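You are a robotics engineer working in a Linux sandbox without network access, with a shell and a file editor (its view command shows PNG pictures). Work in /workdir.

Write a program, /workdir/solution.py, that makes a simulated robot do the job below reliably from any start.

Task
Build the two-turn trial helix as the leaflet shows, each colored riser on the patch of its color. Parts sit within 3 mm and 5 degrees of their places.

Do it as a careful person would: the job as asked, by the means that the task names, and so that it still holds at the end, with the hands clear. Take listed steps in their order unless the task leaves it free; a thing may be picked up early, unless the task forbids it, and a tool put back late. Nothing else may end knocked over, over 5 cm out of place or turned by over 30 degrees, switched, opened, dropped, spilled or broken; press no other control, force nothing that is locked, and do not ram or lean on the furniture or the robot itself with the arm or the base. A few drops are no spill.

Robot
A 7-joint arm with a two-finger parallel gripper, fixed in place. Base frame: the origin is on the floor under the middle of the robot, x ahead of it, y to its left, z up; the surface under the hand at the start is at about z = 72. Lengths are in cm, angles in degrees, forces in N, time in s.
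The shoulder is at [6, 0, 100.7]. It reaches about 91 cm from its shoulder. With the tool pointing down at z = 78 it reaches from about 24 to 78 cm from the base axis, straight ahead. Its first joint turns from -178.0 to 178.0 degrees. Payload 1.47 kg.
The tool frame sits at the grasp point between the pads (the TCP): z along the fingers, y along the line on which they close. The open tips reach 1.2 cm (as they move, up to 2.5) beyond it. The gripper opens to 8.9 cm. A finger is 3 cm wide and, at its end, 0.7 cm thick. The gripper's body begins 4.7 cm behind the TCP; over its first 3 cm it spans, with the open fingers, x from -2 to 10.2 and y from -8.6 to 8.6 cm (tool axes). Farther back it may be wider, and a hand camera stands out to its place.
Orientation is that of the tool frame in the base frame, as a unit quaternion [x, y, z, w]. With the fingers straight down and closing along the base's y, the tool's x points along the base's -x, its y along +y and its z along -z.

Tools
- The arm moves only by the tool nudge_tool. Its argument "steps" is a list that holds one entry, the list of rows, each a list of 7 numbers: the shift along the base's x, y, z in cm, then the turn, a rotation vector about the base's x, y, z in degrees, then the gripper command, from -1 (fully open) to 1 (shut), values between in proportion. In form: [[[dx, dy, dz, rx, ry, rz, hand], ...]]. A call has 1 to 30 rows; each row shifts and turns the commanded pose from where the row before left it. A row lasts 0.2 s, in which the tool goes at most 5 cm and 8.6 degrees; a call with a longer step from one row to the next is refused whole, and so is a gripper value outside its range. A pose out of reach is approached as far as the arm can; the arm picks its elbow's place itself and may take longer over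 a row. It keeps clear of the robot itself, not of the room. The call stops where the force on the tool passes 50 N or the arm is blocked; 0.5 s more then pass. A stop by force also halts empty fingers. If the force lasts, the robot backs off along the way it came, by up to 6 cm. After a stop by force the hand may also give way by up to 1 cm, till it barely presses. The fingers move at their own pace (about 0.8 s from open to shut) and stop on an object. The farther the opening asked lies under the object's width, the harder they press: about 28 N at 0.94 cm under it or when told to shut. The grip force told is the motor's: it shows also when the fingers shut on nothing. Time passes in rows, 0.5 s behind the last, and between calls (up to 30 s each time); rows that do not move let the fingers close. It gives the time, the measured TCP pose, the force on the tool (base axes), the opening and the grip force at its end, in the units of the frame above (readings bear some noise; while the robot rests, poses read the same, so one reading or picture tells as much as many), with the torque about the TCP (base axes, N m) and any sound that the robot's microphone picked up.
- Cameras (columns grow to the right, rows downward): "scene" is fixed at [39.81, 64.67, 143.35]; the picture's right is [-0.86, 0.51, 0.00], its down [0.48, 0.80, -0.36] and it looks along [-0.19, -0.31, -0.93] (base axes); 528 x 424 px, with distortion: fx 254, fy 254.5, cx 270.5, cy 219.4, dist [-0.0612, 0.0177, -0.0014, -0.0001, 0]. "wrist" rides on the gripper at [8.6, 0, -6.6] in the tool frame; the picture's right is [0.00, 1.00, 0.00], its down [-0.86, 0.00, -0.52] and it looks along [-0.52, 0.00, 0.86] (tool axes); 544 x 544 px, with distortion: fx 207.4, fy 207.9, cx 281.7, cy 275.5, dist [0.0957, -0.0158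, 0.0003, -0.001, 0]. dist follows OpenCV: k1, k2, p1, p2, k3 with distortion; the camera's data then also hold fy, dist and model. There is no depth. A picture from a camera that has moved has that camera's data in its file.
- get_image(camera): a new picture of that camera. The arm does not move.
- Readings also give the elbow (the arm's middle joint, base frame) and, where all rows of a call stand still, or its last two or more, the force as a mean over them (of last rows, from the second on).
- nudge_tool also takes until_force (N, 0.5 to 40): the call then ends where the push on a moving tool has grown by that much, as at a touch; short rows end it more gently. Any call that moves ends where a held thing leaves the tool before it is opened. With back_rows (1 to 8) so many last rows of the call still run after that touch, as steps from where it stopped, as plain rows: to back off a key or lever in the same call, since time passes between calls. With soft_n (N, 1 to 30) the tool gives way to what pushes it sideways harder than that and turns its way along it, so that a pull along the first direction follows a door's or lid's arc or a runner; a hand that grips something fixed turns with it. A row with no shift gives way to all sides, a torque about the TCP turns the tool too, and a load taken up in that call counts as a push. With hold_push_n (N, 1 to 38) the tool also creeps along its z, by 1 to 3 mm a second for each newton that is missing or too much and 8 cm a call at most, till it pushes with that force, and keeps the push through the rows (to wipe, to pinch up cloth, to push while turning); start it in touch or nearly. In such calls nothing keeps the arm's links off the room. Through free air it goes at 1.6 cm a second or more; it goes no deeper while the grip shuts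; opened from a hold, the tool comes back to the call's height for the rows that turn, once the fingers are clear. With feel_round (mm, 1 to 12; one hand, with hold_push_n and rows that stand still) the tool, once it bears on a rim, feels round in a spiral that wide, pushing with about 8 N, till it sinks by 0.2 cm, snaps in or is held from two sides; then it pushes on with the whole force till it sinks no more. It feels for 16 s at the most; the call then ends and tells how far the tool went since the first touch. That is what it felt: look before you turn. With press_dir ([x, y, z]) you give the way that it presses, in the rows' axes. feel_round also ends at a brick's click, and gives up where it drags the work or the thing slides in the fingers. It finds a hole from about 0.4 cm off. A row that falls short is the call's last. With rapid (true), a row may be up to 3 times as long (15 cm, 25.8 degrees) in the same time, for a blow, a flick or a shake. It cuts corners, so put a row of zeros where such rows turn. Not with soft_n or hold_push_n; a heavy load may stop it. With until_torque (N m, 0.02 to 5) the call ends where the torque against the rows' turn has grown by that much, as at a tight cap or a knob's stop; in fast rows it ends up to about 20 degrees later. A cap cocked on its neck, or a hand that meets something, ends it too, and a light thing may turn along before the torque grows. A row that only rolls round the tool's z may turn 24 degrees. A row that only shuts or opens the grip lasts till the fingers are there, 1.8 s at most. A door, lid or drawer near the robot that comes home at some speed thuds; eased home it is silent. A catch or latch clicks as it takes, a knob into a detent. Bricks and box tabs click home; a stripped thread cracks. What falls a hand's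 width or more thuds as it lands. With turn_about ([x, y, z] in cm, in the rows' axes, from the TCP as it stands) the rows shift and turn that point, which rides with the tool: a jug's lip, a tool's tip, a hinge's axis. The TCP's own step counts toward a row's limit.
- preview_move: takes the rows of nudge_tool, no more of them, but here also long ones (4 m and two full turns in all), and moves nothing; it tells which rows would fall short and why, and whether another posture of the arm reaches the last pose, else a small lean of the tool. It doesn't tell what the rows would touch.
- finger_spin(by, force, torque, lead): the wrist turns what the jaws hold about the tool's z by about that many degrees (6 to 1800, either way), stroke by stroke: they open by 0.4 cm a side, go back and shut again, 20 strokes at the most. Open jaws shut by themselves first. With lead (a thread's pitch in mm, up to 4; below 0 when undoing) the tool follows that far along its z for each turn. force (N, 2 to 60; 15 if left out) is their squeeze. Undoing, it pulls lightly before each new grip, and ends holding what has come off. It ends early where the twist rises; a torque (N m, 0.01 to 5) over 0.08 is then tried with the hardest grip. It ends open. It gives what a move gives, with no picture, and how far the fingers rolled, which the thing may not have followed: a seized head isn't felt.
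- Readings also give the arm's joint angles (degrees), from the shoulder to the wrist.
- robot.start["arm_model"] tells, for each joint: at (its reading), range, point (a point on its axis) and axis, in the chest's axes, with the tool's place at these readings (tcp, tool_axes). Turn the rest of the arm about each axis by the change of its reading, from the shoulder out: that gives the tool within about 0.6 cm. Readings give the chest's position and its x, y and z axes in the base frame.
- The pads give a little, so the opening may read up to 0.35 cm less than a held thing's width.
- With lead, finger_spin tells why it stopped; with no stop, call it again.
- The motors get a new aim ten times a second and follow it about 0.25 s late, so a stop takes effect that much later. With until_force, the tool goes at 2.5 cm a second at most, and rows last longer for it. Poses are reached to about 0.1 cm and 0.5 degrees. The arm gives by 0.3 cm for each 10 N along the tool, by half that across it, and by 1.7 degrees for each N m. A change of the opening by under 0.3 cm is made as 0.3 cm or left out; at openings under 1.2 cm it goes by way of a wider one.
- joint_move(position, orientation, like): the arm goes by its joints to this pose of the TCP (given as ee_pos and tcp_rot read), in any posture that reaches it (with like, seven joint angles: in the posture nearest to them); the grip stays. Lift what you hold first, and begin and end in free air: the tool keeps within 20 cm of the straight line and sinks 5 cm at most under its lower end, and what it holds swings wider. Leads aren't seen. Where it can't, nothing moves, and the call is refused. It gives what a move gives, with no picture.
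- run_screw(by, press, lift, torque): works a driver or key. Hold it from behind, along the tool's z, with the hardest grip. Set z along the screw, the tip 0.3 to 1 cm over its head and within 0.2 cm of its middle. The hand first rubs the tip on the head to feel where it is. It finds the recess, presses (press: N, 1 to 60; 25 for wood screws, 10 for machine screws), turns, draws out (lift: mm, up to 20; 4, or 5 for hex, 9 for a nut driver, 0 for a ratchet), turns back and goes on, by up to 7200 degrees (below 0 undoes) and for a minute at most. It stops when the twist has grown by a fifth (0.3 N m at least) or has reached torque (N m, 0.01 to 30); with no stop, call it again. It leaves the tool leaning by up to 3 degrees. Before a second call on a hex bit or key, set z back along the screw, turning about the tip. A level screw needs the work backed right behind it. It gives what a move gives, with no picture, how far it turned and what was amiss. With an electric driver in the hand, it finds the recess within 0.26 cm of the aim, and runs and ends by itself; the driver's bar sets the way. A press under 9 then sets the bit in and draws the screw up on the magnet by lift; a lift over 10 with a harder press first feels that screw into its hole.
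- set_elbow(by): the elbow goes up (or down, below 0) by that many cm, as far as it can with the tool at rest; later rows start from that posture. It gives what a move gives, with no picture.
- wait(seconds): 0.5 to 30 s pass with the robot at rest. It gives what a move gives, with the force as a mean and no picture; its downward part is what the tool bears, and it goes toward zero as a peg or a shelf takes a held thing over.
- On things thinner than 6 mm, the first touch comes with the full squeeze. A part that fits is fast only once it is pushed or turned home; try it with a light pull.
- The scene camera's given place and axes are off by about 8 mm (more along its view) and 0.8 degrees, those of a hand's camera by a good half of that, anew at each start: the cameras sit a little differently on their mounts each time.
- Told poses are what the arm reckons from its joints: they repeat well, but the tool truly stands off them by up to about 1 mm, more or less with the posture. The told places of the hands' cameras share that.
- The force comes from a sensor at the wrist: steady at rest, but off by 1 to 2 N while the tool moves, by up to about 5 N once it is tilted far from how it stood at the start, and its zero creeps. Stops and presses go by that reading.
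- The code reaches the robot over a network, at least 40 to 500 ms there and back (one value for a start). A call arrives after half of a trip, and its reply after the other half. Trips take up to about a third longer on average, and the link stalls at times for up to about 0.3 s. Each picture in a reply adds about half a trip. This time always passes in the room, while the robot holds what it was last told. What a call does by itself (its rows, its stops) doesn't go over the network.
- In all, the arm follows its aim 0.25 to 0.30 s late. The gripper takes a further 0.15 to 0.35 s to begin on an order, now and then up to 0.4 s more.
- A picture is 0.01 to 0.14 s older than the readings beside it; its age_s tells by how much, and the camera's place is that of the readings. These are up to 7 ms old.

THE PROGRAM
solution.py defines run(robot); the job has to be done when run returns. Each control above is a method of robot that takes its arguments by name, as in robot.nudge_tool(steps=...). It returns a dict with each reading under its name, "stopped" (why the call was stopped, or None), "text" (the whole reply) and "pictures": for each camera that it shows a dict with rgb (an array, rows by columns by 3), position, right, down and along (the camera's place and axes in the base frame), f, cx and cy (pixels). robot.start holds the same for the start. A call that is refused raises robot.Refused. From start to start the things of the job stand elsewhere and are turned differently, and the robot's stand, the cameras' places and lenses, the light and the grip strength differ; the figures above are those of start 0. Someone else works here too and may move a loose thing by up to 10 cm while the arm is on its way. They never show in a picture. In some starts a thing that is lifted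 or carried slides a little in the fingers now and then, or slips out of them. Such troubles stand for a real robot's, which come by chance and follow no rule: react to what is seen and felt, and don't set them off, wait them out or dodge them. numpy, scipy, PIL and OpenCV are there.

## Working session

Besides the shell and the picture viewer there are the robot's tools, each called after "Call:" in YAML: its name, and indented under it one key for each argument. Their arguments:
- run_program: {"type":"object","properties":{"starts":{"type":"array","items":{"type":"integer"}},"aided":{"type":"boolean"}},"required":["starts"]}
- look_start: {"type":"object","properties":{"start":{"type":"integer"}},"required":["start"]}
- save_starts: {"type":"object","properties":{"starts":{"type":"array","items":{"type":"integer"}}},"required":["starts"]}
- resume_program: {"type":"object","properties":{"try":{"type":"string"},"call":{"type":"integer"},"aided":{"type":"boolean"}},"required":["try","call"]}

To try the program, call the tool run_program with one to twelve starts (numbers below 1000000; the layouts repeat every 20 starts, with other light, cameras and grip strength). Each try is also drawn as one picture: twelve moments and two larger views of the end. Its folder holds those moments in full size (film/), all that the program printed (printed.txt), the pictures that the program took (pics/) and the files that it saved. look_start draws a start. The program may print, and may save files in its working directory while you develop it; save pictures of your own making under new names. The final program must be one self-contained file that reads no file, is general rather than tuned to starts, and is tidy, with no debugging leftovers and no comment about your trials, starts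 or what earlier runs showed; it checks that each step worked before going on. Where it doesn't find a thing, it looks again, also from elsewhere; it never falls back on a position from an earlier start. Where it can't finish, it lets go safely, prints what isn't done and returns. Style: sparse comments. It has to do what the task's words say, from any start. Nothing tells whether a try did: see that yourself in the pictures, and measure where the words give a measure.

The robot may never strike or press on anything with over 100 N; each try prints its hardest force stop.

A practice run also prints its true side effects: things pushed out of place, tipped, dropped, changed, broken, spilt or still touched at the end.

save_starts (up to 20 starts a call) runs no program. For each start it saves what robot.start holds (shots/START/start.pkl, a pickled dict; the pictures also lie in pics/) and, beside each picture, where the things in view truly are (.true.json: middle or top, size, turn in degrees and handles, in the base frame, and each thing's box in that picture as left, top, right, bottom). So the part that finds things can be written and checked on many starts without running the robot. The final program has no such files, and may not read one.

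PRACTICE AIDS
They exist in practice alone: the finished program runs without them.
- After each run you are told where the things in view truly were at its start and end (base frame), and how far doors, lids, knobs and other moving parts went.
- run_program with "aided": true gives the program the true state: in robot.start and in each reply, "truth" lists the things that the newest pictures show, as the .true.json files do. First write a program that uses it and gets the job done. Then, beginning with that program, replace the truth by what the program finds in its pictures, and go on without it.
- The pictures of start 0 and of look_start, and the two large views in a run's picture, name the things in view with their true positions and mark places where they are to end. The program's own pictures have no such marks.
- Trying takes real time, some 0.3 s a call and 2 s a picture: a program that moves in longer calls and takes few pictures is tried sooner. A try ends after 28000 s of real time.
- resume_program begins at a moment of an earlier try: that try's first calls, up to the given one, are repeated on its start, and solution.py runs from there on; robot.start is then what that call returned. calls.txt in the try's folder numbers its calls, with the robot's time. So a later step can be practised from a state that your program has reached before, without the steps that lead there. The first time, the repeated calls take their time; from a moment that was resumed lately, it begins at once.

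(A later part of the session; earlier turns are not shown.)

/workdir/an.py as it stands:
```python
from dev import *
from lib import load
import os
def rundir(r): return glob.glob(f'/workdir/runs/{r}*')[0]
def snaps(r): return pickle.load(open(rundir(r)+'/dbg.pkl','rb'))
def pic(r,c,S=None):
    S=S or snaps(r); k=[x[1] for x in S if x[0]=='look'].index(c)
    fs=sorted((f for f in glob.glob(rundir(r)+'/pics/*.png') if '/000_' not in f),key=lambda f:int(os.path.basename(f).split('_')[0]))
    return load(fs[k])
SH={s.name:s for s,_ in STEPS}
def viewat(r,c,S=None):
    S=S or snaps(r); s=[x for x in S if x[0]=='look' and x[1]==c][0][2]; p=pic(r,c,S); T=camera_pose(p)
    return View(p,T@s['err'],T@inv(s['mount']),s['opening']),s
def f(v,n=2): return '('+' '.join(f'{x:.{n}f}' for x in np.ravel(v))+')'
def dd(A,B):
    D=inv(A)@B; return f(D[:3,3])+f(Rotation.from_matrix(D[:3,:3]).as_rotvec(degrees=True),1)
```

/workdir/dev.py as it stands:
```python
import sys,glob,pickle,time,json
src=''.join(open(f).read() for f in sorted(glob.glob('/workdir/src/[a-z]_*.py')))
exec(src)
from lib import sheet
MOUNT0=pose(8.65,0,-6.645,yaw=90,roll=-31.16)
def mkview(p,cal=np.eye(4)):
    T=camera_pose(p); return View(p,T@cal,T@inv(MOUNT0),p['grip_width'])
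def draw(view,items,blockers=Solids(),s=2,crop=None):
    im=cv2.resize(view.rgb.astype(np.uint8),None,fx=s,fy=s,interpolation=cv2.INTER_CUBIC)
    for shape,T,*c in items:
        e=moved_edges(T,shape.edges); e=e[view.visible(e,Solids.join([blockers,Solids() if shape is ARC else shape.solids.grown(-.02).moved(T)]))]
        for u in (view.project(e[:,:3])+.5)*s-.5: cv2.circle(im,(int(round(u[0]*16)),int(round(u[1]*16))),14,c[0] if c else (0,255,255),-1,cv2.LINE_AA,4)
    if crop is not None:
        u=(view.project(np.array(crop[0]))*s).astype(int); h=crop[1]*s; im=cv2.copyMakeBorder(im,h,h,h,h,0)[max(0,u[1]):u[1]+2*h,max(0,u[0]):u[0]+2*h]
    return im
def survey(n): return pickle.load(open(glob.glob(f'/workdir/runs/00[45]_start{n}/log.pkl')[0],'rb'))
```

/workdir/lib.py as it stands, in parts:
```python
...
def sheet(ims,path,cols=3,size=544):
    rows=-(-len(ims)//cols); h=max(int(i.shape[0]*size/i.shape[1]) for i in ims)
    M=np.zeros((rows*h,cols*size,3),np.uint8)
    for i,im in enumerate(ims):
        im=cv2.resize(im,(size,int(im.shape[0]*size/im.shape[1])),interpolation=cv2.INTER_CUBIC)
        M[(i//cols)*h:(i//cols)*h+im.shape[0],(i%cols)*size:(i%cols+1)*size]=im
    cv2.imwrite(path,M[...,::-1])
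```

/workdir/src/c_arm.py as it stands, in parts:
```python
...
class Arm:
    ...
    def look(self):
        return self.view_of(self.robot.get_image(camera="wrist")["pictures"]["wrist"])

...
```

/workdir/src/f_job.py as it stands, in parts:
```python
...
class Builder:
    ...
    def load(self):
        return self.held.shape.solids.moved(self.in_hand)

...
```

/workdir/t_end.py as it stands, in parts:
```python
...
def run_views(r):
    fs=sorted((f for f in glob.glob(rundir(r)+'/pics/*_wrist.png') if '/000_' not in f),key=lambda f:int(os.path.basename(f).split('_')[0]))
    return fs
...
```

View /workdir/v/b.png

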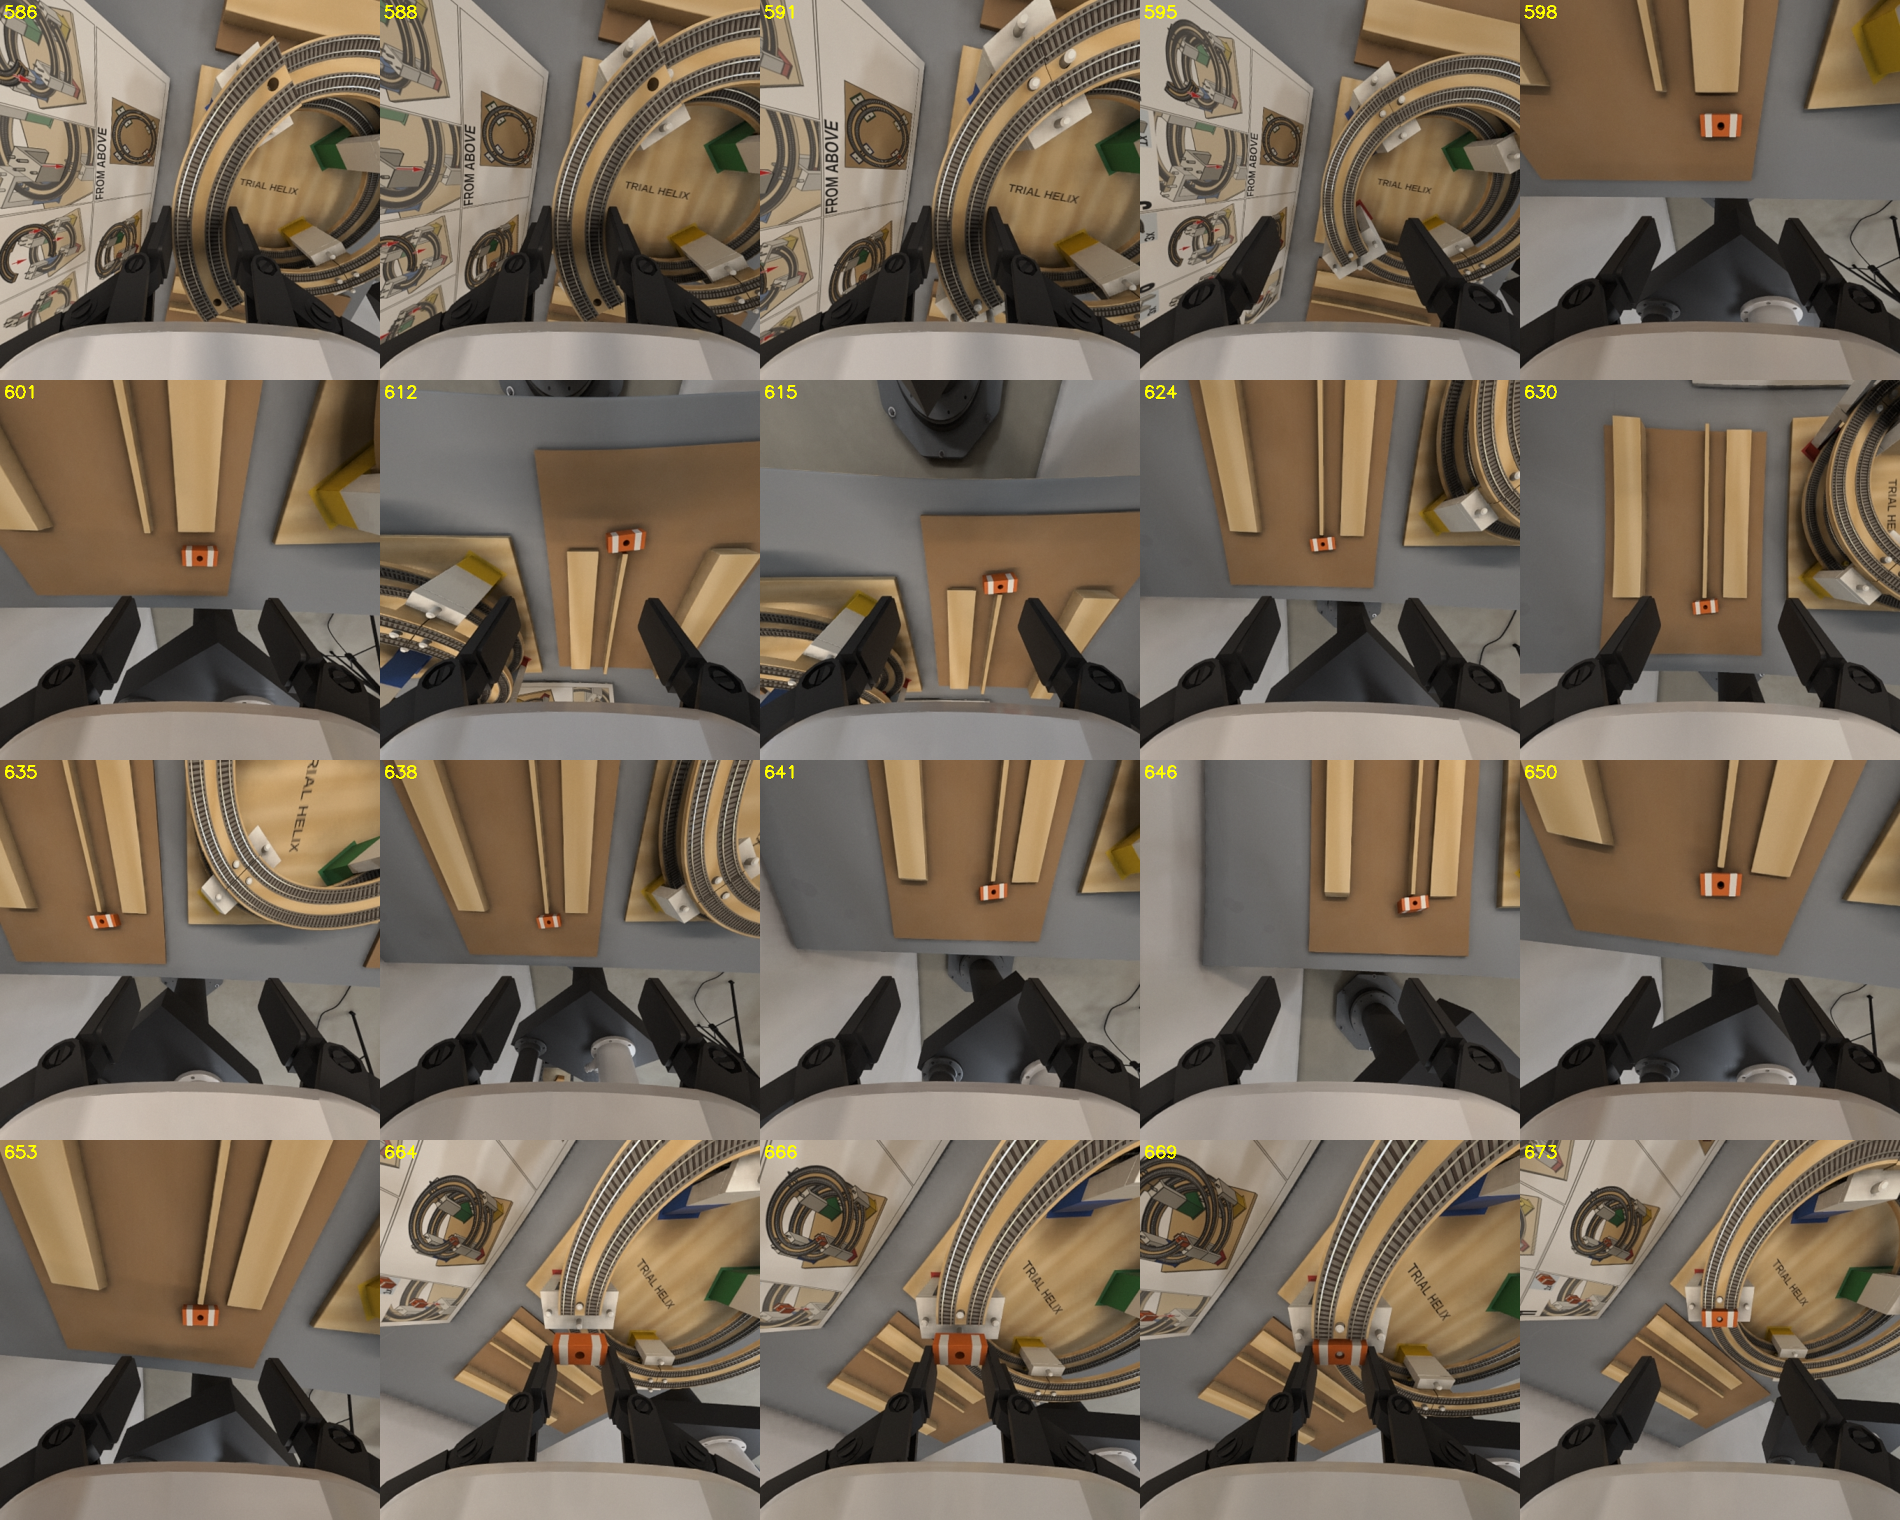

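Call:
run_program:
  starts: [112,113,114,115,116,117,118,119,236,249,339,425]

```text
start 112: the program ran to its end; ended at 1102 s after 700 calls; force stops 0; side effects: none; picture: runs/025_start112/film.png
truly, at the start (base frame, cm): helix baseboard middle [46.1, 26.2, 72.8], turned -42.0 degrees; red riser middle [37.5, 33.9, 74.3], turned 48.0 degrees; yellow riser middle [38.3, 17.6, 74.8], turned -42.0 degrees; green riser middle [54.1, 35.0, 75.4], turned -42.0 degrees; blue riser middle [54.6, 18.4, 75.9], turned 48.0 degrees; arch riser middle [10.5, 43.2, 75.5], turned 47.0 degrees; arch riser middle [14.7, 59.3, 75.2], turned 97.0 degrees; arch riser middle [53.4, 3.2, 75.5], turned 45.0 degrees; arch riser middle [57.8, -4.9, 75.5], turned 5.0 degrees; arch riser middle [65.4, -8.8, 75.5], turned 45.0 degrees; roadbed arc middle [23.3, 45.4, 74.2], turned -43.0 degrees; roadbed arc middle [65.3, 3.1, 74.2], turned -45.0 degrees; roadbed arc middle [27.5, 49.8, 74.2], turned -43.0 degrees; roadbed arc middle [69.6, 7.4, 74.2], turned -45.0 degrees; roadbed arc middle [31.6, 54.3, 74.2], turned -43.0 degrees; roadbed arc middle [73.9, 11.7, 74.2], turned -45.0 degrees
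truly, at the end (base frame, cm): helix baseboard middle [46.1, 26.2, 72.8], turned -42.0 degrees; red riser middle [34.1, 25.6, 74.3], turned 3.0 degrees; yellow riser middle [46.7, 14.2, 74.8], turned 93.0 degrees; green riser middle [58.1, 26.8, 75.4], turned 2.0 degrees; blue riser middle [45.5, 38.2, 75.9], turned 93.0 degrees; arch riser middle [46.7, 14.3, 78.3], turned 93.0 degrees; arch riser middle [34.1, 25.6, 81.6], turned -178.0 degrees; arch riser middle [58.1, 26.8, 79.4], turned 2.0 degrees; arch riser middle [34.1, 25.6, 77.2], turned 3.0 degrees; arch riser middle [45.5, 38.2, 80.5], turned 93.0 degrees; roadbed arc middle [39.1, 18.4, 75.3], turned 138.0 degrees; roadbed arc middle [53.2, 34.0, 77.5], turned -42.0 degrees; roadbed arc middle [53.9, 19.2, 76.4], turned -132.0 degrees; roadbed arc middle [38.4, 33.3, 83.0], turned 48.0 degrees; roadbed arc middle [39.1, 18.5, 79.7], turned 138.0 degrees; roadbed arc middle [54.0, 19.2, 80.8], turned -132.0 degrees
Trying again: the fingers missed the arch riser.
Trying again: the arch riser is no longer in its place.
Trying again: the part has slipped out of the fingers.
The helix is built.

start 113: the program ran to its end; ended at 1324 s after 670 calls; force stops 0; side effects: none; picture: runs/025_start113/film.png
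truly, at the start (base frame, cm): helix baseboard middle [42.2, 31.5, 72.8], turned -47.0 degrees; red riser middle [34.4, 39.9, 74.3], turned 43.0 degrees; yellow riser middle [33.7, 23.7, 74.8], turned -47.0 degrees; green riser middle [51.0, 39.6, 75.4], turned -47.0 degrees; blue riser middle [50.0, 23.0, 75.9], turned 43.0 degrees; arch riser middle [4.0, 48.7, 75.5], turned -108.0 degrees; arch riser middle [10.4, 44.9, 75.5], turned 46.0 degrees; arch riser middle [53.1, 1.2, 75.5], turned -122.0 degrees; arch riser middle [58.2, -2.1, 75.5], turned 52.0 degrees; arch riser middle [61.4, -9.5, 75.5], turned -26.0 degrees; roadbed arc middle [16.2, 50.9, 74.2], turned -44.0 degrees; roadbed arc middle [63.3, 4.4, 74.2], turned -38.0 degrees; roadbed arc middle [20.5, 55.3, 74.2], turned -44.0 degrees; roadbed arc middle [67.0, 9.2, 74.2], turned -38.0 degrees; roadbed arc middle [24.7, 59.6, 74.2], turned -44.0 degrees; roadbed arc middle [70.8, 14.1, 74.2], turned -38.0 degrees
truly, at the end (base frame, cm): helix baseboard middle [42.2, 31.5, 72.8], turned -47.0 degrees; yellow riser middle [41.7, 19.5, 74.8], turned 88.0 degrees; green riser middle [54.2, 31.0, 75.4], turned -2.0 degrees; blue riser middle [42.7, 43.5, 75.9], turned 88.0 degrees; arch riser middle [30.3, 32.0, 77.2], turned 178.0 degrees; arch riser middle [54.2, 31.0, 79.4], turned -3.0 degrees; arch riser middle [30.3, 32.0, 81.6], turned 178.0 degrees; arch riser middle [42.7, 43.5, 80.5], turned 87.0 degrees; arch riser middle [41.7, 19.5, 78.3], turned 88.0 degrees; roadbed arc middle [49.9, 38.6, 81.9], turned -48.0 degrees; roadbed arc middle [34.6, 24.4, 79.7], turned 132.0 degrees; roadbed arc middle [49.3, 23.7, 80.8], turned -138.0 degrees; roadbed arc middle [35.2, 39.2, 78.6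], turned 43.0 degrees; roadbed arc middle [49.3, 23.8, 76.4], turned -137.0 degrees; roadbed arc middle [49.9, 38.6, 77.5], turned -48.0 degrees; roadbed arc middle [35.1, 39.2, 83.0], turned 43.0 degrees
Trying again: the part has slipped out of the fingers.
Trying again: the part has slipped out of the fingers.
The helix is built.

start 114: the program ran to its end; ended at 1065 s after 593 calls; force stops 0; side effects: none; picture: runs/025_start114/film.png
truly, at the start (base frame, cm): helix baseboard middle [53.7, 32.3, 72.8], turned 44.0 degrees; red riser middle [45.3, 24.4, 74.3], turned 134.0 degrees; yellow riser middle [61.6, 24.0, 74.8], turned 44.0 degrees; green riser middle [45.4, 41.0, 75.4], turned 44.0 degrees; blue riser middle [62.0, 40.3, 75.9], turned 134.0 degrees; arch riser middle [7.1, 47.0, 75.5], turned 61.0 degrees; arch riser middle [17.0, 39.6, 75.5], turned 45.0 degrees; arch riser middle [53.4, 3.2, 75.5], turned 45.0 degrees; arch riser middle [56.8, -4.4, 75.2], turned 44.0 degrees; arch riser middle [64.7, -11.2, 75.5], turned -81.0 degrees; roadbed arc middle [22.8, 45.5, 74.2], turned -45.0 degrees; roadbed arc middle [65.3, 3.1, 74.2], turned -45.0 degrees; roadbed arc middle [27.1, 49.8, 74.2], turned -45.0 degrees; roadbed arc middle [69.6, 7.4, 74.2], turned -45.0 degrees; roadbed arc middle [31.4, 54.1, 74.2], turned -45.0 degrees; roadbed arc middle [73.9, 11.7, 74.2], turned -45.0 degrees
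truly, at the end (base frame, cm): helix baseboard middle [53.7, 32.3, 72.8], turned 44.0 degrees; red riser middle [53.4, 20.4, 74.3], turned -91.0 degrees; yellow riser middle [65.7, 32.0, 74.8], turned -1.0 degrees; green riser middle [54.0, 44.4, 75.4], turned 89.0 degrees; blue riser middle [41.7, 32.6, 75.9], turned 179.0 degrees; arch riser middle [53.4, 20.4, 77.2], turned 89.0 degrees; arch riser middle [65.7, 32.1, 78.3], turned -1.0 degrees; arch riser middle [54.0, 44.4, 79.4], turned 89.0 degrees; arch riser middle [53.4, 20.4, 81.6], turned 89.0 degrees; arch riser middle [41.7, 32.7, 80.5], turned -1.0 degrees; roadbed arc middle [61.0, 24.8, 79.7], turned -136.0 degrees; roadbed arc middle [46.2, 25.2, 83.0], turned 134.0 degrees; roadbed arc middle [46.2, 25.1, 78.6], turned 134.0 degrees; roadbed arc middle [46.5, 40.0, 81.9], turned 44.0 degrees; roadbed arc middle [46.4, 40.0, 77.5], turned 44.0 degrees; roadbed arc middle [61.3, 39.7, 80.8], turned -46.0 degrees
The helix is built.

start 115: the program ran to its end; ended at 948 s after 589 calls; force stops 0; side effects: none; picture: runs/025_start115/film.png
truly, at the start (base frame, cm): helix baseboard middle [35.4, 37.3, 72.8], turned -43.0 degrees; red riser middle [26.9, 45.1, 74.3], turned 47.0 degrees; yellow riser middle [27.6, 28.8, 74.8], turned -43.0 degrees; green riser middle [43.5, 46.1, 75.4], turned -43.0 degrees; blue riser middle [43.8, 29.5, 75.9], turned 47.0 degrees; arch riser middle [-4.1, 56.6, 75.4], turned -93.0 degrees; arch riser middle [6.3, 50.2, 75.5], turned 45.0 degrees; arch riser middle [43.5, 11.7, 75.5], turned -115.0 degrees; arch riser middle [48.8, 7.8, 75.5], turned 45.0 degrees; arch riser middle [54.8, 1.8, 75.5], turned 45.0 degrees; roadbed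 arc middle [12.2, 56.1, 74.2], turned -45.0 degrees; roadbed arc middle [54.7, 13.7, 74.2], turned -45.0 degrees; roadbed arc middle [16.5, 60.4, 74.2], turned -45.0 degrees; roadbed arc middle [59.0, 18.0, 74.2], turned -45.0 degrees; roadbed arc middle [20.8, 64.7, 74.2], turned -45.0 degrees; roadbed arc middle [63.3, 22.3, 74.2], turned -45.0 degrees
truly, at the end (base frame, cm): helix baseboard middle [35.4, 37.3, 72.8], turned -43.0 degrees; red riser middle [23.4, 36.8, 74.3], turned 3.0 degrees; yellow riser middle [35.9, 25.3, 74.8], turned -88.0 degrees; green riser middle [47.4, 37.8, 75.4], turned -178.0 degrees; blue riser middle [34.9, 49.3, 75.9], turned 92.0 degrees; arch riser middle [23.5, 36.9, 81.6], turned -177.0 degrees; arch riser middle [23.5, 36.8, 77.2], turned 3.0 degrees; arch riser middle [34.9, 49.3, 80.5], turned -88.0 degrees; arch riser middle [47.4, 37.8, 79.4], turned 2.0 degrees; arch riser middle [35.9, 25.4, 78.3], turned 92.0 degrees; roadbed arc middle [43.2, 30.2, 76.4], turned -132.0 degrees; roadbed arc middle [27.7, 44.5, 83.0], turned 48.0 degrees; roadbed arc middle [42.5, 45.1, 77.5], turned -43.0 degrees; roadbed arc middle [42.5, 45.1, 81.9], turned -42.0 degrees; roadbed arc middle [28.4, 29.6, 79.7], turned 137.0 degrees; roadbed arc middle [43.2, 30.2, 80.8], turned -132.0 degrees
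The helix is built.

start 116: the program ran to its end; ended at 984 s after 638 calls; force stops 0; side effects: none; picture: runs/025_start116/film.png
truly, at the start (base frame, cm): helix baseboard middle [50.2, 37.5, 72.8], turned -45.0 degrees; red riser middle [42.1, 45.6, 74.3], turned 45.0 degrees; yellow riser middle [42.1, 29.4, 74.8], turned -45.0 degrees; green riser middle [58.7, 46.0, 75.4], turned -45.0 degrees; blue riser middle [58.3, 29.4, 75.9], turned 45.0 degrees; arch riser middle [12.5, 60.0, 75.2], turned -93.0 degrees; arch riser middle [19.0, 48.9, 75.5], turned -100.0 degrees; arch riser middle [56.8, 13.6, 75.5], turned 44.0 degrees; arch riser middle [62.8, 7.5, 75.5], turned 44.0 degrees; arch riser middle [67.3, -1.0, 75.5], turned -68.0 degrees; roadbed arc middle [27.8, 57.0, 74.2], turned -45.0 degrees; roadbed arc middle [68.7, 13.3, 74.2], turned -46.0 degrees; roadbed arc middle [32.1, 61.3, 74.2], turned -45.0 degrees; roadbed arc middle [73.1, 17.6, 74.2], turned -46.0 degrees; roadbed arc middle [36.4, 65.6, 74.2], turned -45.0 degrees; roadbed arc middle [77.4, 21.8, 74.2], turned -46.0 degrees
truly, at the end (base frame, cm): helix baseboard middle [50.2, 37.5, 72.8], turned -45.0 degrees; yellow riser middle [50.2, 25.5, 74.8], turned 90.0 degrees; green riser middle [62.2, 37.5, 75.4], turned 0.0 degrees; blue riser middle [50.2, 49.5, 75.9], turned 89.0 degrees; arch riser middle [38.2, 37.5, 81.6], turned -179.0 degrees; arch riser middle [38.3, 37.5, 77.2], turned -179.0 degrees; arch riser middle [50.2, 25.6, 78.3], turned 90.0 degrees; arch riser middle [62.2, 37.6, 79.4], turned -1.0 degrees; arch riser middle [50.2, 49.6, 80.5], turned 89.0 degrees; roadbed arc middle [57.6, 45.0, 77.5], turned -45.0 degrees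; roadbed arc middle [42.8, 30.1, 79.7], turned 135.0 degrees; roadbed arc middle [57.6, 30.1, 76.4], turned -135.0 degrees; roadbed arc middle [42.8, 44.9, 78.6], turned 45.0 degrees; roadbed arc middle [42.8, 30.1, 75.3], turned 135.0 degrees; roadbed arc middle [57.6, 30.2, 80.8], turned -135.0 degrees; roadbed arc middle [42.8, 45.0, 83.0], turned 45.0 degrees
Trying again: the arch riser is no longer in its place.
The helix is built.

start 117: the program ran to its end; ended at 853 s after 570 calls; force stops 0; side effects: none; picture: runs/025_start117/film.png
truly, at the start (base frame, cm): helix baseboard middle [46.6, 33.5, 72.8], turned -52.0 degrees; red riser middle [39.5, 42.5, 74.3], turned 38.0 degrees; yellow riser middle [37.6, 26.4, 74.8], turned -52.0 degrees; green riser middle [56.0, 40.9, 75.4], turned -52.0 degrees; blue riser middle [53.7, 24.5, 75.9], turned 38.0 degrees; arch riser middle [8.6, 53.6, 75.5], turned 49.0 degrees; arch riser middle [15.1, 48.0, 75.5], turned 49.0 degrees; arch riser middle [52.4, 6.6, 75.5], turned 108.0 degrees; arch riser middle [59.9, 2.6, 75.5], turned 43.0 degrees; arch riser middle [65.6, -3.6, 75.5], turned 43.0 degrees; roadbed arc middle [20.5, 54.3, 74.2], turned -41.0 degrees; roadbed arc middle [65.9, 8.2, 74.2], turned -47.0 degrees; roadbed arc middle [24.4, 59.0, 74.2], turned -41.0 degrees; roadbed arc middle [70.4, 12.4, 74.2], turned -47.0 degrees; roadbed arc middle [28.4, 63.6, 74.2], turned -41.0 degrees; roadbed arc middle [74.9, 16.6, 74.2], turned -47.0 degrees
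truly, at the end (base frame, cm): helix baseboard middle [46.6, 33.5, 72.8], turned -52.0 degrees; yellow riser middle [45.2, 21.6, 74.8], turned -97.0 degrees; green riser middle [58.6, 32.2, 75.4], turned 173.0 degrees; blue riser middle [48.0, 45.5, 75.9], turned 83.0 degrees; arch riser middle [45.3, 21.6, 78.3], turned 83.0 degrees; arch riser middle [34.7, 35.0, 77.2], turned -7.0 degrees; arch riser middle [34.7, 35.0, 81.6], turned 173.0 degrees; arch riser middle [58.5, 32.2, 79.4], turned -7.0 degrees; arch riser middle [48.0, 45.5, 80.5], turned 83.0 degrees; roadbed arc middle [38.4, 27.1, 75.3], turned 128.0 degrees; roadbed arc middle [40.1, 41.8, 83.0], turned 39.0 degrees; roadbed arc middle [53.2, 25.3, 76.4], turned -142.0 degrees; roadbed arc middle [54.9, 40.1, 81.9], turned -51.0 degrees; roadbed arc middle [54.8, 40.1, 77.5], turned -52.0 degrees; roadbed arc middle [38.4, 27.0, 79.7], turned 129.0 degrees; roadbed arc middle [40.1, 41.8, 78.6], turned 38.0 degrees
The helix is built.

start 118: the program ran to its end; ended at 1020 s after 591 calls; force stops 0; side effects: none; picture: runs/025_start118/film.png
truly, at the start (base frame, cm): helix baseboard middle [46.9, 26.3, 72.8], turned -43.0 degrees; red riser middle [38.5, 34.1, 74.3], turned 47.0 degrees; yellow riser middle [39.0, 17.9, 74.8], turned -43.0 degrees; green riser middle [55.0, 35.1, 75.4], turned -43.0 degrees; blue riser middle [55.3, 18.5, 75.9], turned 47.0 degrees; arch riser middle [6.1, 45.2, 75.2], turned 20.0 degrees; arch riser middle [15.2, 41.1, 75.5], turned 45.0 degrees; arch riser middle [53.4, 3.2, 75.5], turned 45.0 degrees; arch riser middle [58.1, -5.6, 75.5], turned 165.0 degrees; arch riser middle [65.8, -13.6, 75.2], turned 158.0 degrees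; roadbed arc middle [21.1, 46.9, 74.2], turned -45.0 degrees; roadbed arc middle [65.3, 3.1, 74.2], turned -45.0 degrees; roadbed arc middle [25.4, 51.2, 74.2], turned -45.0 degrees; roadbed arc middle [69.6, 7.4, 74.2], turned -45.0 degrees; roadbed arc middle [29.7, 55.5, 74.2], turned -45.0 degrees; roadbed arc middle [73.9, 11.7, 74.2], turned -45.0 degrees
truly, at the end (base frame, cm): helix baseboard middle [46.9, 26.3, 72.8], turned -43.0 degrees; red riser middle [35.0, 25.9, 74.3], turned 2.0 degrees; yellow riser middle [47.4, 14.3, 74.8], turned 92.0 degrees; green riser middle [58.9, 26.8, 75.4], turned 2.0 degrees; blue riser middle [46.5, 38.4, 75.9], turned 92.0 degrees; arch riser middle [35.0, 25.9, 81.6], turned 3.0 degrees; arch riser middle [47.4, 14.4, 78.3], turned 92.0 degrees; arch riser middle [58.9, 26.8, 79.4], turned 3.0 degrees; arch riser middle [35.0, 25.9, 77.2], turned -177.0 degrees; arch riser middle [46.5, 38.4, 80.5], turned -88.0 degrees; roadbed arc middle [39.3, 33.5, 83.0], turned 47.0 degrees; roadbed arc middle [54.1, 34.1, 77.5], turned -43.0 degrees; roadbed arc middle [54.1, 34.1, 81.9], turned -43.0 degrees; roadbed arc middle [39.3, 33.5, 78.6], turned 47.0 degrees; roadbed arc middle [54.6, 19.2, 76.4], turned -133.0 degrees; roadbed arc middle [39.9, 18.7, 79.7], turned 137.0 degrees
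The helix is built.

start 119: the program ran to its end; ended at 973 s after 632 calls; force stops 0; side effects: none; picture: runs/025_start119/film.png
truly, at the start (base frame, cm): helix baseboard middle [36.7, 36.7, 72.8], turned -46.0 degrees; red riser middle [28.8, 45.1, 74.3], turned 44.0 degrees; yellow riser middle [28.4, 28.8, 74.8], turned -46.0 degrees; green riser middle [45.4, 45.0, 75.4], turned -46.0 degrees; blue riser middle [44.6, 28.4, 75.9], turned 44.0 degrees; arch riser middle [-3.9, 55.0, 75.2], turned 35.0 degrees; arch riser middle [6.3, 50.2, 75.5], turned 45.0 degrees; arch riser middle [41.2, 10.4, 75.2], turned -116.0 degrees; arch riser middle [48.8, 7.8, 75.5], turned 45.0 degrees; arch riser middle [54.8, 1.8, 75.5], turned 45.0 degrees; roadbed arc middle [12.2, 56.1, 74.2], turned -45.0 degrees; roadbed arc middle [54.7, 13.7, 74.2], turned -45.0 degrees; roadbed arc middle [16.5, 60.4, 74.2], turned -45.0 degrees; roadbed arc middle [59.0, 18.0, 74.2], turned -45.0 degrees; roadbed arc middle [20.8, 64.7, 74.2], turned -45.0 degrees; roadbed arc middle [63.3, 22.3, 74.2], turned -45.0 degrees
truly, at the end (base frame, cm): helix baseboard middle [36.7, 36.8, 72.8], turned -46.0 degrees; red riser middle [24.8, 37.1, 74.3], turned -1.0 degrees; yellow riser middle [36.4, 24.7, 74.8], turned -91.0 degrees; green riser middle [48.7, 36.5, 75.4], turned 178.0 degrees; blue riser middle [37.0, 48.8, 75.9], turned 89.0 degrees; arch riser middle [24.8, 37.1, 81.6], turned -1.0 degrees; arch riser middle [36.5, 24.8, 78.3], turned 89.0 degrees; arch riser middle [37.1, 48.8, 80.5], turned -91.0 degrees; arch riser middle [24.8, 37.1, 77.2], turned -1.0 degrees; arch riser middle [48.7, 36.5, 79.4], turned -2.0 degrees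; roadbed arc middle [44.0, 29.2, 80.8], turned -136.0 degrees; roadbed arc middle [29.2, 29.6, 79.7], turned 133.0 degrees; roadbed arc middle [29.6, 44.4, 83.0], turned 43.0 degrees; roadbed arc middle [29.5, 44.4, 78.6], turned 44.0 degrees; roadbed arc middle [44.4, 44.1, 81.9], turned -47.0 degrees; roadbed arc middle [44.0, 29.2, 76.4], turned -136.0 degrees
The helix is built.

start 236: the program ran to its end; ended at 1017 s after 586 calls; force stops 0; side effects: none; picture: runs/025_start236/film.png
truly, at the start (base frame, cm): helix baseboard middle [50.2, 37.5, 72.8], turned -45.0 degrees; red riser middle [42.1, 45.6, 74.3], turned 45.0 degrees; yellow riser middle [42.1, 29.4, 74.8], turned -45.0 degrees; green riser middle [58.7, 46.0, 75.4], turned -45.0 degrees; blue riser middle [58.3, 29.4, 75.9], turned 45.0 degrees; arch riser middle [12.5, 60.0, 75.2], turned -93.0 degrees; arch riser middle [19.0, 48.9, 75.5], turned -100.0 degrees; arch riser middle [56.8, 13.6, 75.5], turned 44.0 degrees; arch riser middle [62.8, 7.5, 75.5], turned 44.0 degrees; arch riser middle [67.3, -1.0, 75.5], turned -68.0 degrees; roadbed arc middle [27.8, 57.0, 74.2], turned -45.0 degrees; roadbed arc middle [68.7, 13.3, 74.2], turned -46.0 degrees; roadbed arc middle [32.1, 61.3, 74.2], turned -45.0 degrees; roadbed arc middle [73.1, 17.6, 74.2], turned -46.0 degrees; roadbed arc middle [36.4, 65.6, 74.2], turned -45.0 degrees; roadbed arc middle [77.4, 21.8, 74.2], turned -46.0 degrees
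truly, at the end (base frame, cm): helix baseboard middle [50.2, 37.5, 72.8], turned -45.0 degrees; red riser middle [38.2, 37.5, 74.3], turned 0.0 degrees; yellow riser middle [50.3, 25.5, 74.8], turned 90.0 degrees; green riser middle [62.2, 37.5, 75.4], turned 0.0 degrees; blue riser middle [50.2, 49.6, 75.9], turned 90.0 degrees; arch riser middle [38.3, 37.5, 81.6], turned -179.0 degrees; arch riser middle [38.3, 37.5, 77.2], turned -180.0 degrees; arch riser middle [50.3, 25.5, 78.3], turned 90.0 degrees; arch riser middle [62.2, 37.5, 79.4], turned 0.0 degrees; arch riser middle [50.2, 49.5, 80.5], turned 90.0 degrees; roadbed arc middle [57.7, 30.1, 76.4], turned -135.0 degrees; roadbed arc middle [42.8, 45.0, 78.6], turned 45.0 degrees; roadbed arc middle [42.8, 30.1, 75.3], turned 135.0 degrees; roadbed arc middle [57.6, 45.0, 77.5], turned -45.0 degrees; roadbed arc middle [42.9, 30.1, 79.7], turned 135.0 degrees; roadbed arc middle [57.6, 30.1, 80.8], turned -135.0 degrees
The helix is built.

start 249: the program ran to its end; ended at 1591 s after 954 calls; force stops 0; side effects: helix arc7 on the floor; picture: runs/025_start249/film.png
truly, at the start (base frame, cm): helix baseboard middle [48.0, 33.5, 72.8], turned 47.0 degrees; red riser middle [40.1, 25.1, 74.3], turned 137.0 degrees; yellow riser middle [56.3, 25.6, 74.8], turned 47.0 degrees; green riser middle [39.3, 41.7, 75.4], turned 47.0 degrees; blue riser middle [55.9, 41.8, 75.9], turned 137.0 degrees; arch riser middle [10.7, 56.7, 75.2], turned -13.0 degrees; arch riser middle [19.9, 46.4, 75.2], turned -117.0 degrees; arch riser middle [58.1, 12.3, 75.5], turned 42.0 degrees; arch riser middle [62.4, 6.9, 75.5], turned -120.0 degrees; arch riser middle [69.6, -0.2, 75.5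], turned 42.0 degrees; roadbed arc middle [28.6, 55.9, 74.2], turned -46.0 degrees; roadbed arc middle [70.0, 11.6, 74.2], turned -48.0 degrees; roadbed arc middle [33.0, 60.1, 74.2], turned -46.0 degrees; roadbed arc middle [74.5, 15.8, 74.2], turned -48.0 degrees; roadbed arc middle [37.4, 64.3, 74.2], turned -46.0 degrees; roadbed arc middle [79.0, 19.9, 74.2], turned -48.0 degrees
truly, at the end (base frame, cm): helix baseboard middle [48.0, 33.5, 72.8], turned 47.0 degrees; red riser middle [48.3, 21.5, 74.3], turned -88.0 degrees; yellow riser middle [60.0, 33.8, 74.8], turned 2.0 degrees; green riser middle [47.7, 45.4, 75.4], turned 92.0 degrees; blue riser middle [36.0, 33.2, 75.9], turned -178.0 degrees; arch riser middle [48.2, 21.5, 81.7], turned -88.0 degrees; arch riser middle [34.6, 28.0, 76.6], turned -64.0 degrees; arch riser middle [47.7, 45.5, 79.4], turned 92.0 degrees; arch riser middle [60.1, 33.8, 78.3], turned -179.0 degrees; arch riser middle [48.3, 21.5, 77.2], turned 92.0 degrees; roadbed arc middle [55.7, 26.3, 75.3], turned -134.0 degrees; roadbed arc middle [40.8, 25.9, 78.6], turned 137.0 degrees; roadbed arc middle [55.2, 41.1, 76.4], turned -43.0 degrees; roadbed arc middle [40.4, 40.7, 77.5], turned 46.0 degrees; roadbed arc middle [55.7, 26.3, 79.7], turned -134.0 degrees; roadbed arc middle [55.3, 41.1, 80.8], turned -44.0 degrees
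Trying again: the roadbed arc does not sit in its place.
Trying again: the roadbed arc is no longer in its place.
Trying again: the roadbed arc does not sit in its place.
Trying again: the roadbed arc is no longer in its place.
Trying again: the roadbed arc does not sit in its place.
Trying again: the roadbed arc is no longer in its place.
Trying again: the roadbed arc does not sit in its place.
Trying again: the roadbed arc is no longer in its place.
Trying again: the roadbed arc does not sit in its place.
Trying again: the roadbed arc is no longer in its place.
Trying again: the roadbed arc does not sit in its place.
Trying again: the roadbed arc is no longer in its place.
Trying again: the roadbed arc does not sit in its place.
Trying again: the roadbed arc is no longer in its place.
Stopped: one step has failed too often.
Not built in: roadbed arc (part 18), track bumper (part 19).

start 339: the program ran to its end; ended at 949 s after 638 calls; force stops 0; side effects: none; picture: runs/025_start339/film.png
truly, at the start (base frame, cm): helix baseboard middle [36.7, 36.7, 72.8], turned -46.0 degrees; red riser middle [28.8, 45.1, 74.3], turned 44.0 degrees; yellow riser middle [28.4, 28.8, 74.8], turned -46.0 degrees; green riser middle [45.4, 45.0, 75.4], turned -46.0 degrees; blue riser middle [44.6, 28.4, 75.9], turned 44.0 degrees; arch riser middle [-3.9, 55.0, 75.2], turned 35.0 degrees; arch riser middle [6.3, 50.2, 75.5], turned 45.0 degrees; arch riser middle [41.2, 10.4, 75.2], turned -116.0 degrees; arch riser middle [48.8, 7.8, 75.5], turned 45.0 degrees; arch riser middle [54.8, 1.8, 75.5], turned 45.0 degrees; roadbed arc middle [12.2, 56.1, 74.2], turned -45.0 degrees; roadbed arc middle [54.7, 13.7, 74.2], turned -45.0 degrees;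 roadbed arc middle [16.5, 60.4, 74.2], turned -45.0 degrees; roadbed arc middle [59.0, 18.0, 74.2], turned -45.0 degrees; roadbed arc middle [20.8, 64.7, 74.2], turned -45.0 degrees; roadbed arc middle [63.3, 22.3, 74.2], turned -45.0 degrees
truly, at the end (base frame, cm): helix baseboard middle [36.7, 36.8, 72.8], turned -46.0 degrees; yellow riser middle [36.4, 24.8, 74.8], turned -91.0 degrees; green riser middle [48.8, 36.5, 75.4], turned 179.0 degrees; blue riser middle [37.0, 48.8, 75.9], turned 88.0 degrees; arch riser middle [24.8, 37.1, 81.6], turned -1.0 degrees; arch riser middle [36.5, 24.8, 78.3], turned 89.0 degrees; arch riser middle [37.0, 48.8, 80.5], turned -92.0 degrees; arch riser middle [24.8, 37.1, 77.2], turned -1.0 degrees; arch riser middle [48.8, 36.5, 79.4], turned 0.0 degrees; roadbed arc middle [44.1, 29.2, 80.8], turned -136.0 degrees; roadbed arc middle [29.5, 44.4, 83.0], turned 44.0 degrees; roadbed arc middle [29.2, 29.6, 79.7], turned 133.0 degrees; roadbed arc middle [44.4, 44.0, 81.9], turned -46.0 degrees; roadbed arc middle [44.0, 29.2, 76.4], turned -136.0 degrees; roadbed arc middle [29.5, 44.4, 78.6], turned 44.0 degrees; roadbed arc middle [29.2, 29.6, 75.3], turned 134.0 degrees
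The helix is built.

start 425: the program ran to its end; ended at 1038 s after 584 calls; force stops 0; side effects: none; picture: runs/025_start425/film.png
truly, at the start (base frame, cm): helix baseboard middle [38.9, 33.5, 72.8], turned -43.0 degrees; red riser middle [30.4, 41.3, 74.3], turned 47.0 degrees; yellow riser middle [31.1, 25.1, 74.8], turned -43.0 degrees; green riser middle [47.0, 42.4, 75.4], turned -43.0 degrees; blue riser middle [47.3, 25.7, 75.9], turned 47.0 degrees; arch riser middle [9.9, 68.3, 74.9], turned -137.0 degrees; arch riser middle [5.7, 52.9, 75.5], turned -45.0 degrees; arch riser middle [44.6, 8.8, 75.5], turned -59.0 degrees; arch riser middle [52.0, 1.0, 75.5], turned 7.0 degrees; arch riser middle [57.9, -5.8, 75.2], turned 54.0 degrees; roadbed arc middle [15.8, 52.5, 74.2], turned -45.0 degrees; roadbed arc middle [58.2, 10.1, 74.2], turned -45.0 degrees; roadbed arc middle [20.1, 56.8, 74.2], turned -45.0 degrees; roadbed arc middle [62.5, 14.4, 74.2], turned -45.0 degrees; roadbed arc middle [24.4, 61.2, 74.2], turned -45.0 degrees; roadbed arc middle [66.8, 18.7, 74.2], turned -45.0 degrees
truly, at the end (base frame, cm): helix baseboard middle [38.9, 33.5, 72.8], turned -43.0 degrees; red riser middle [26.9, 33.1, 74.3], turned 2.0 degrees; yellow riser middle [39.4, 21.6, 74.8], turned 92.0 degrees; green riser middle [50.9, 34.0, 75.4], turned 2.0 degrees; blue riser middle [38.5, 45.6, 75.9], turned 92.0 degrees; arch riser middle [39.5, 21.6, 78.3], turned -88.0 degrees; arch riser middle [27.0, 33.1, 81.6], turned -178.0 degrees; arch riser middle [51.0, 34.1, 79.4], turned 2.0 degrees; arch riser middle [27.0, 33.1, 77.2], turned 2.0 degrees; arch riser middle [38.5, 45.6, 80.5], turned 92.0 degrees; roadbed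 arc middle [31.3, 40.8, 83.0], turned 47.0 degrees; roadbed arc middle [46.7, 26.5, 80.8], turned -133.0 degrees; roadbed arc middle [46.1, 41.3, 81.9], turned -43.0 degrees; roadbed arc middle [31.8, 25.8, 79.7], turned 137.0 degrees; roadbed arc middle [31.3, 40.7, 78.6], turned 47.0 degrees; roadbed arc middle [46.1, 41.3, 77.5], turned -43.0 degrees
The helix is built.
```

View /workdir/runs/025_start249/film.png

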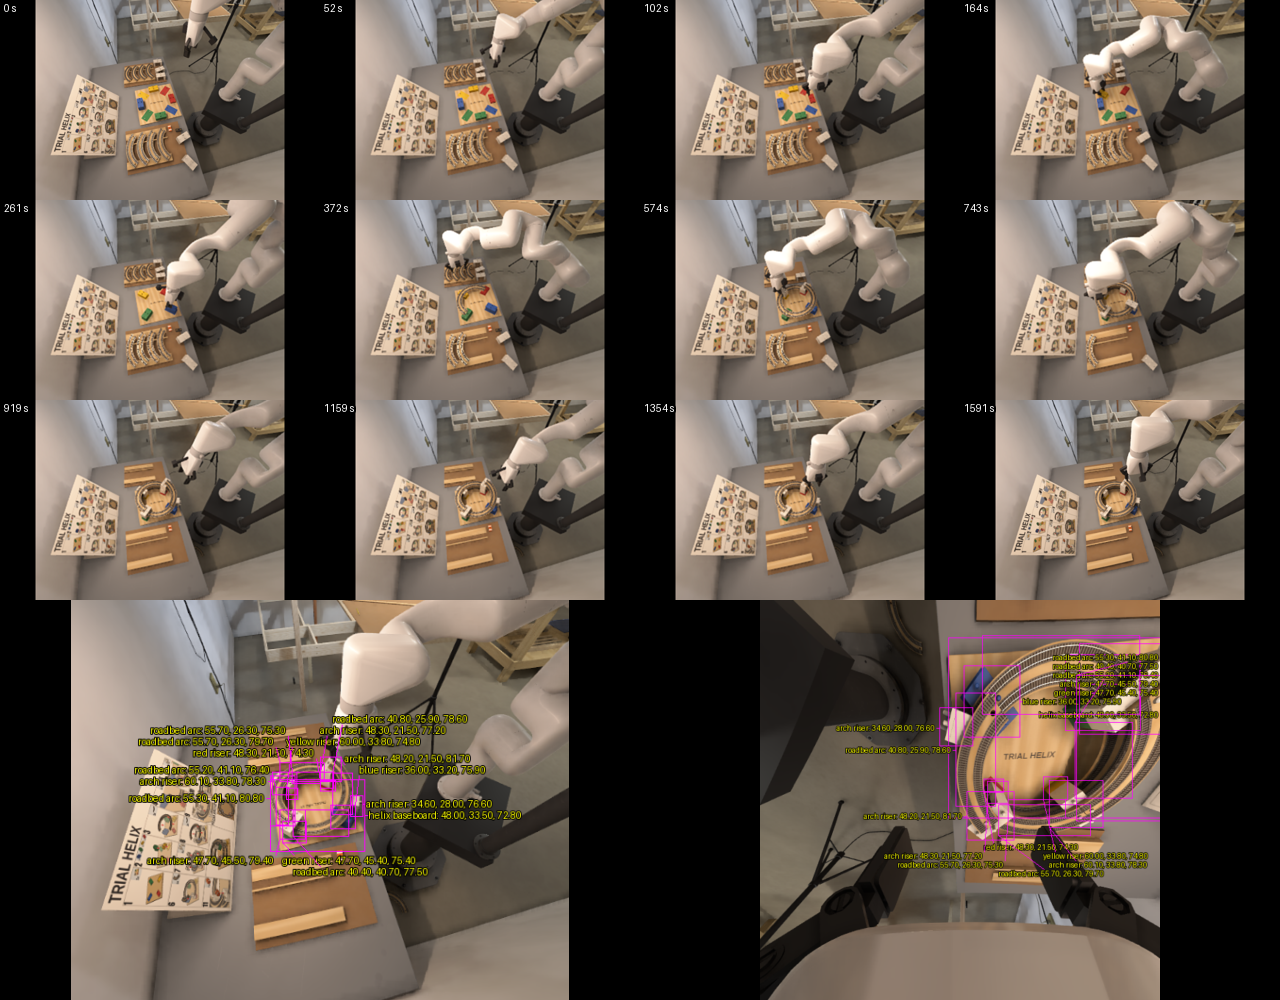

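```bash
cd /workdir && export OMP_NUM_THREADS=1 OPENBLAS_NUM_THREADS=1 && cat > pics.py <<'E'
# python3 pics.py RUN a b [cols size] -> v/b.png ; pictures by index in the folder
from an import *
r=sys.argv[1]
fs=sorted((f for f in glob.glob(rundir(r)+'/pics/*_wrist.png') if '/000_' not in f),key=lambda f:int(os.path.basename(f).split('_')[0]))
calls=[int(l.split()[0]) for l in open(rundir(r)+'/calls.txt') if 'get_image' in l]
a,b=int(sys.argv[2]),int(sys.argv[3]); ims=[]
for c,f_ in zip(calls,fs):
    if a<=c<=b:
        im=load(f_)['rgb'].copy(); cv2.putText(im,str(c),(5,25),0,.8,(255,255,0),2); ims.append(im)
print(len(fs),len(calls),len(ims))
sheet(ims,'v/b.png',int(sys.argv[4]) if len(sys.argv)>4 else 5,int(sys.argv[5]) if len(sys.argv)>5 else 380)
E
python3 pics.py 025_start249 490 590
```

```text
220 220 21
```

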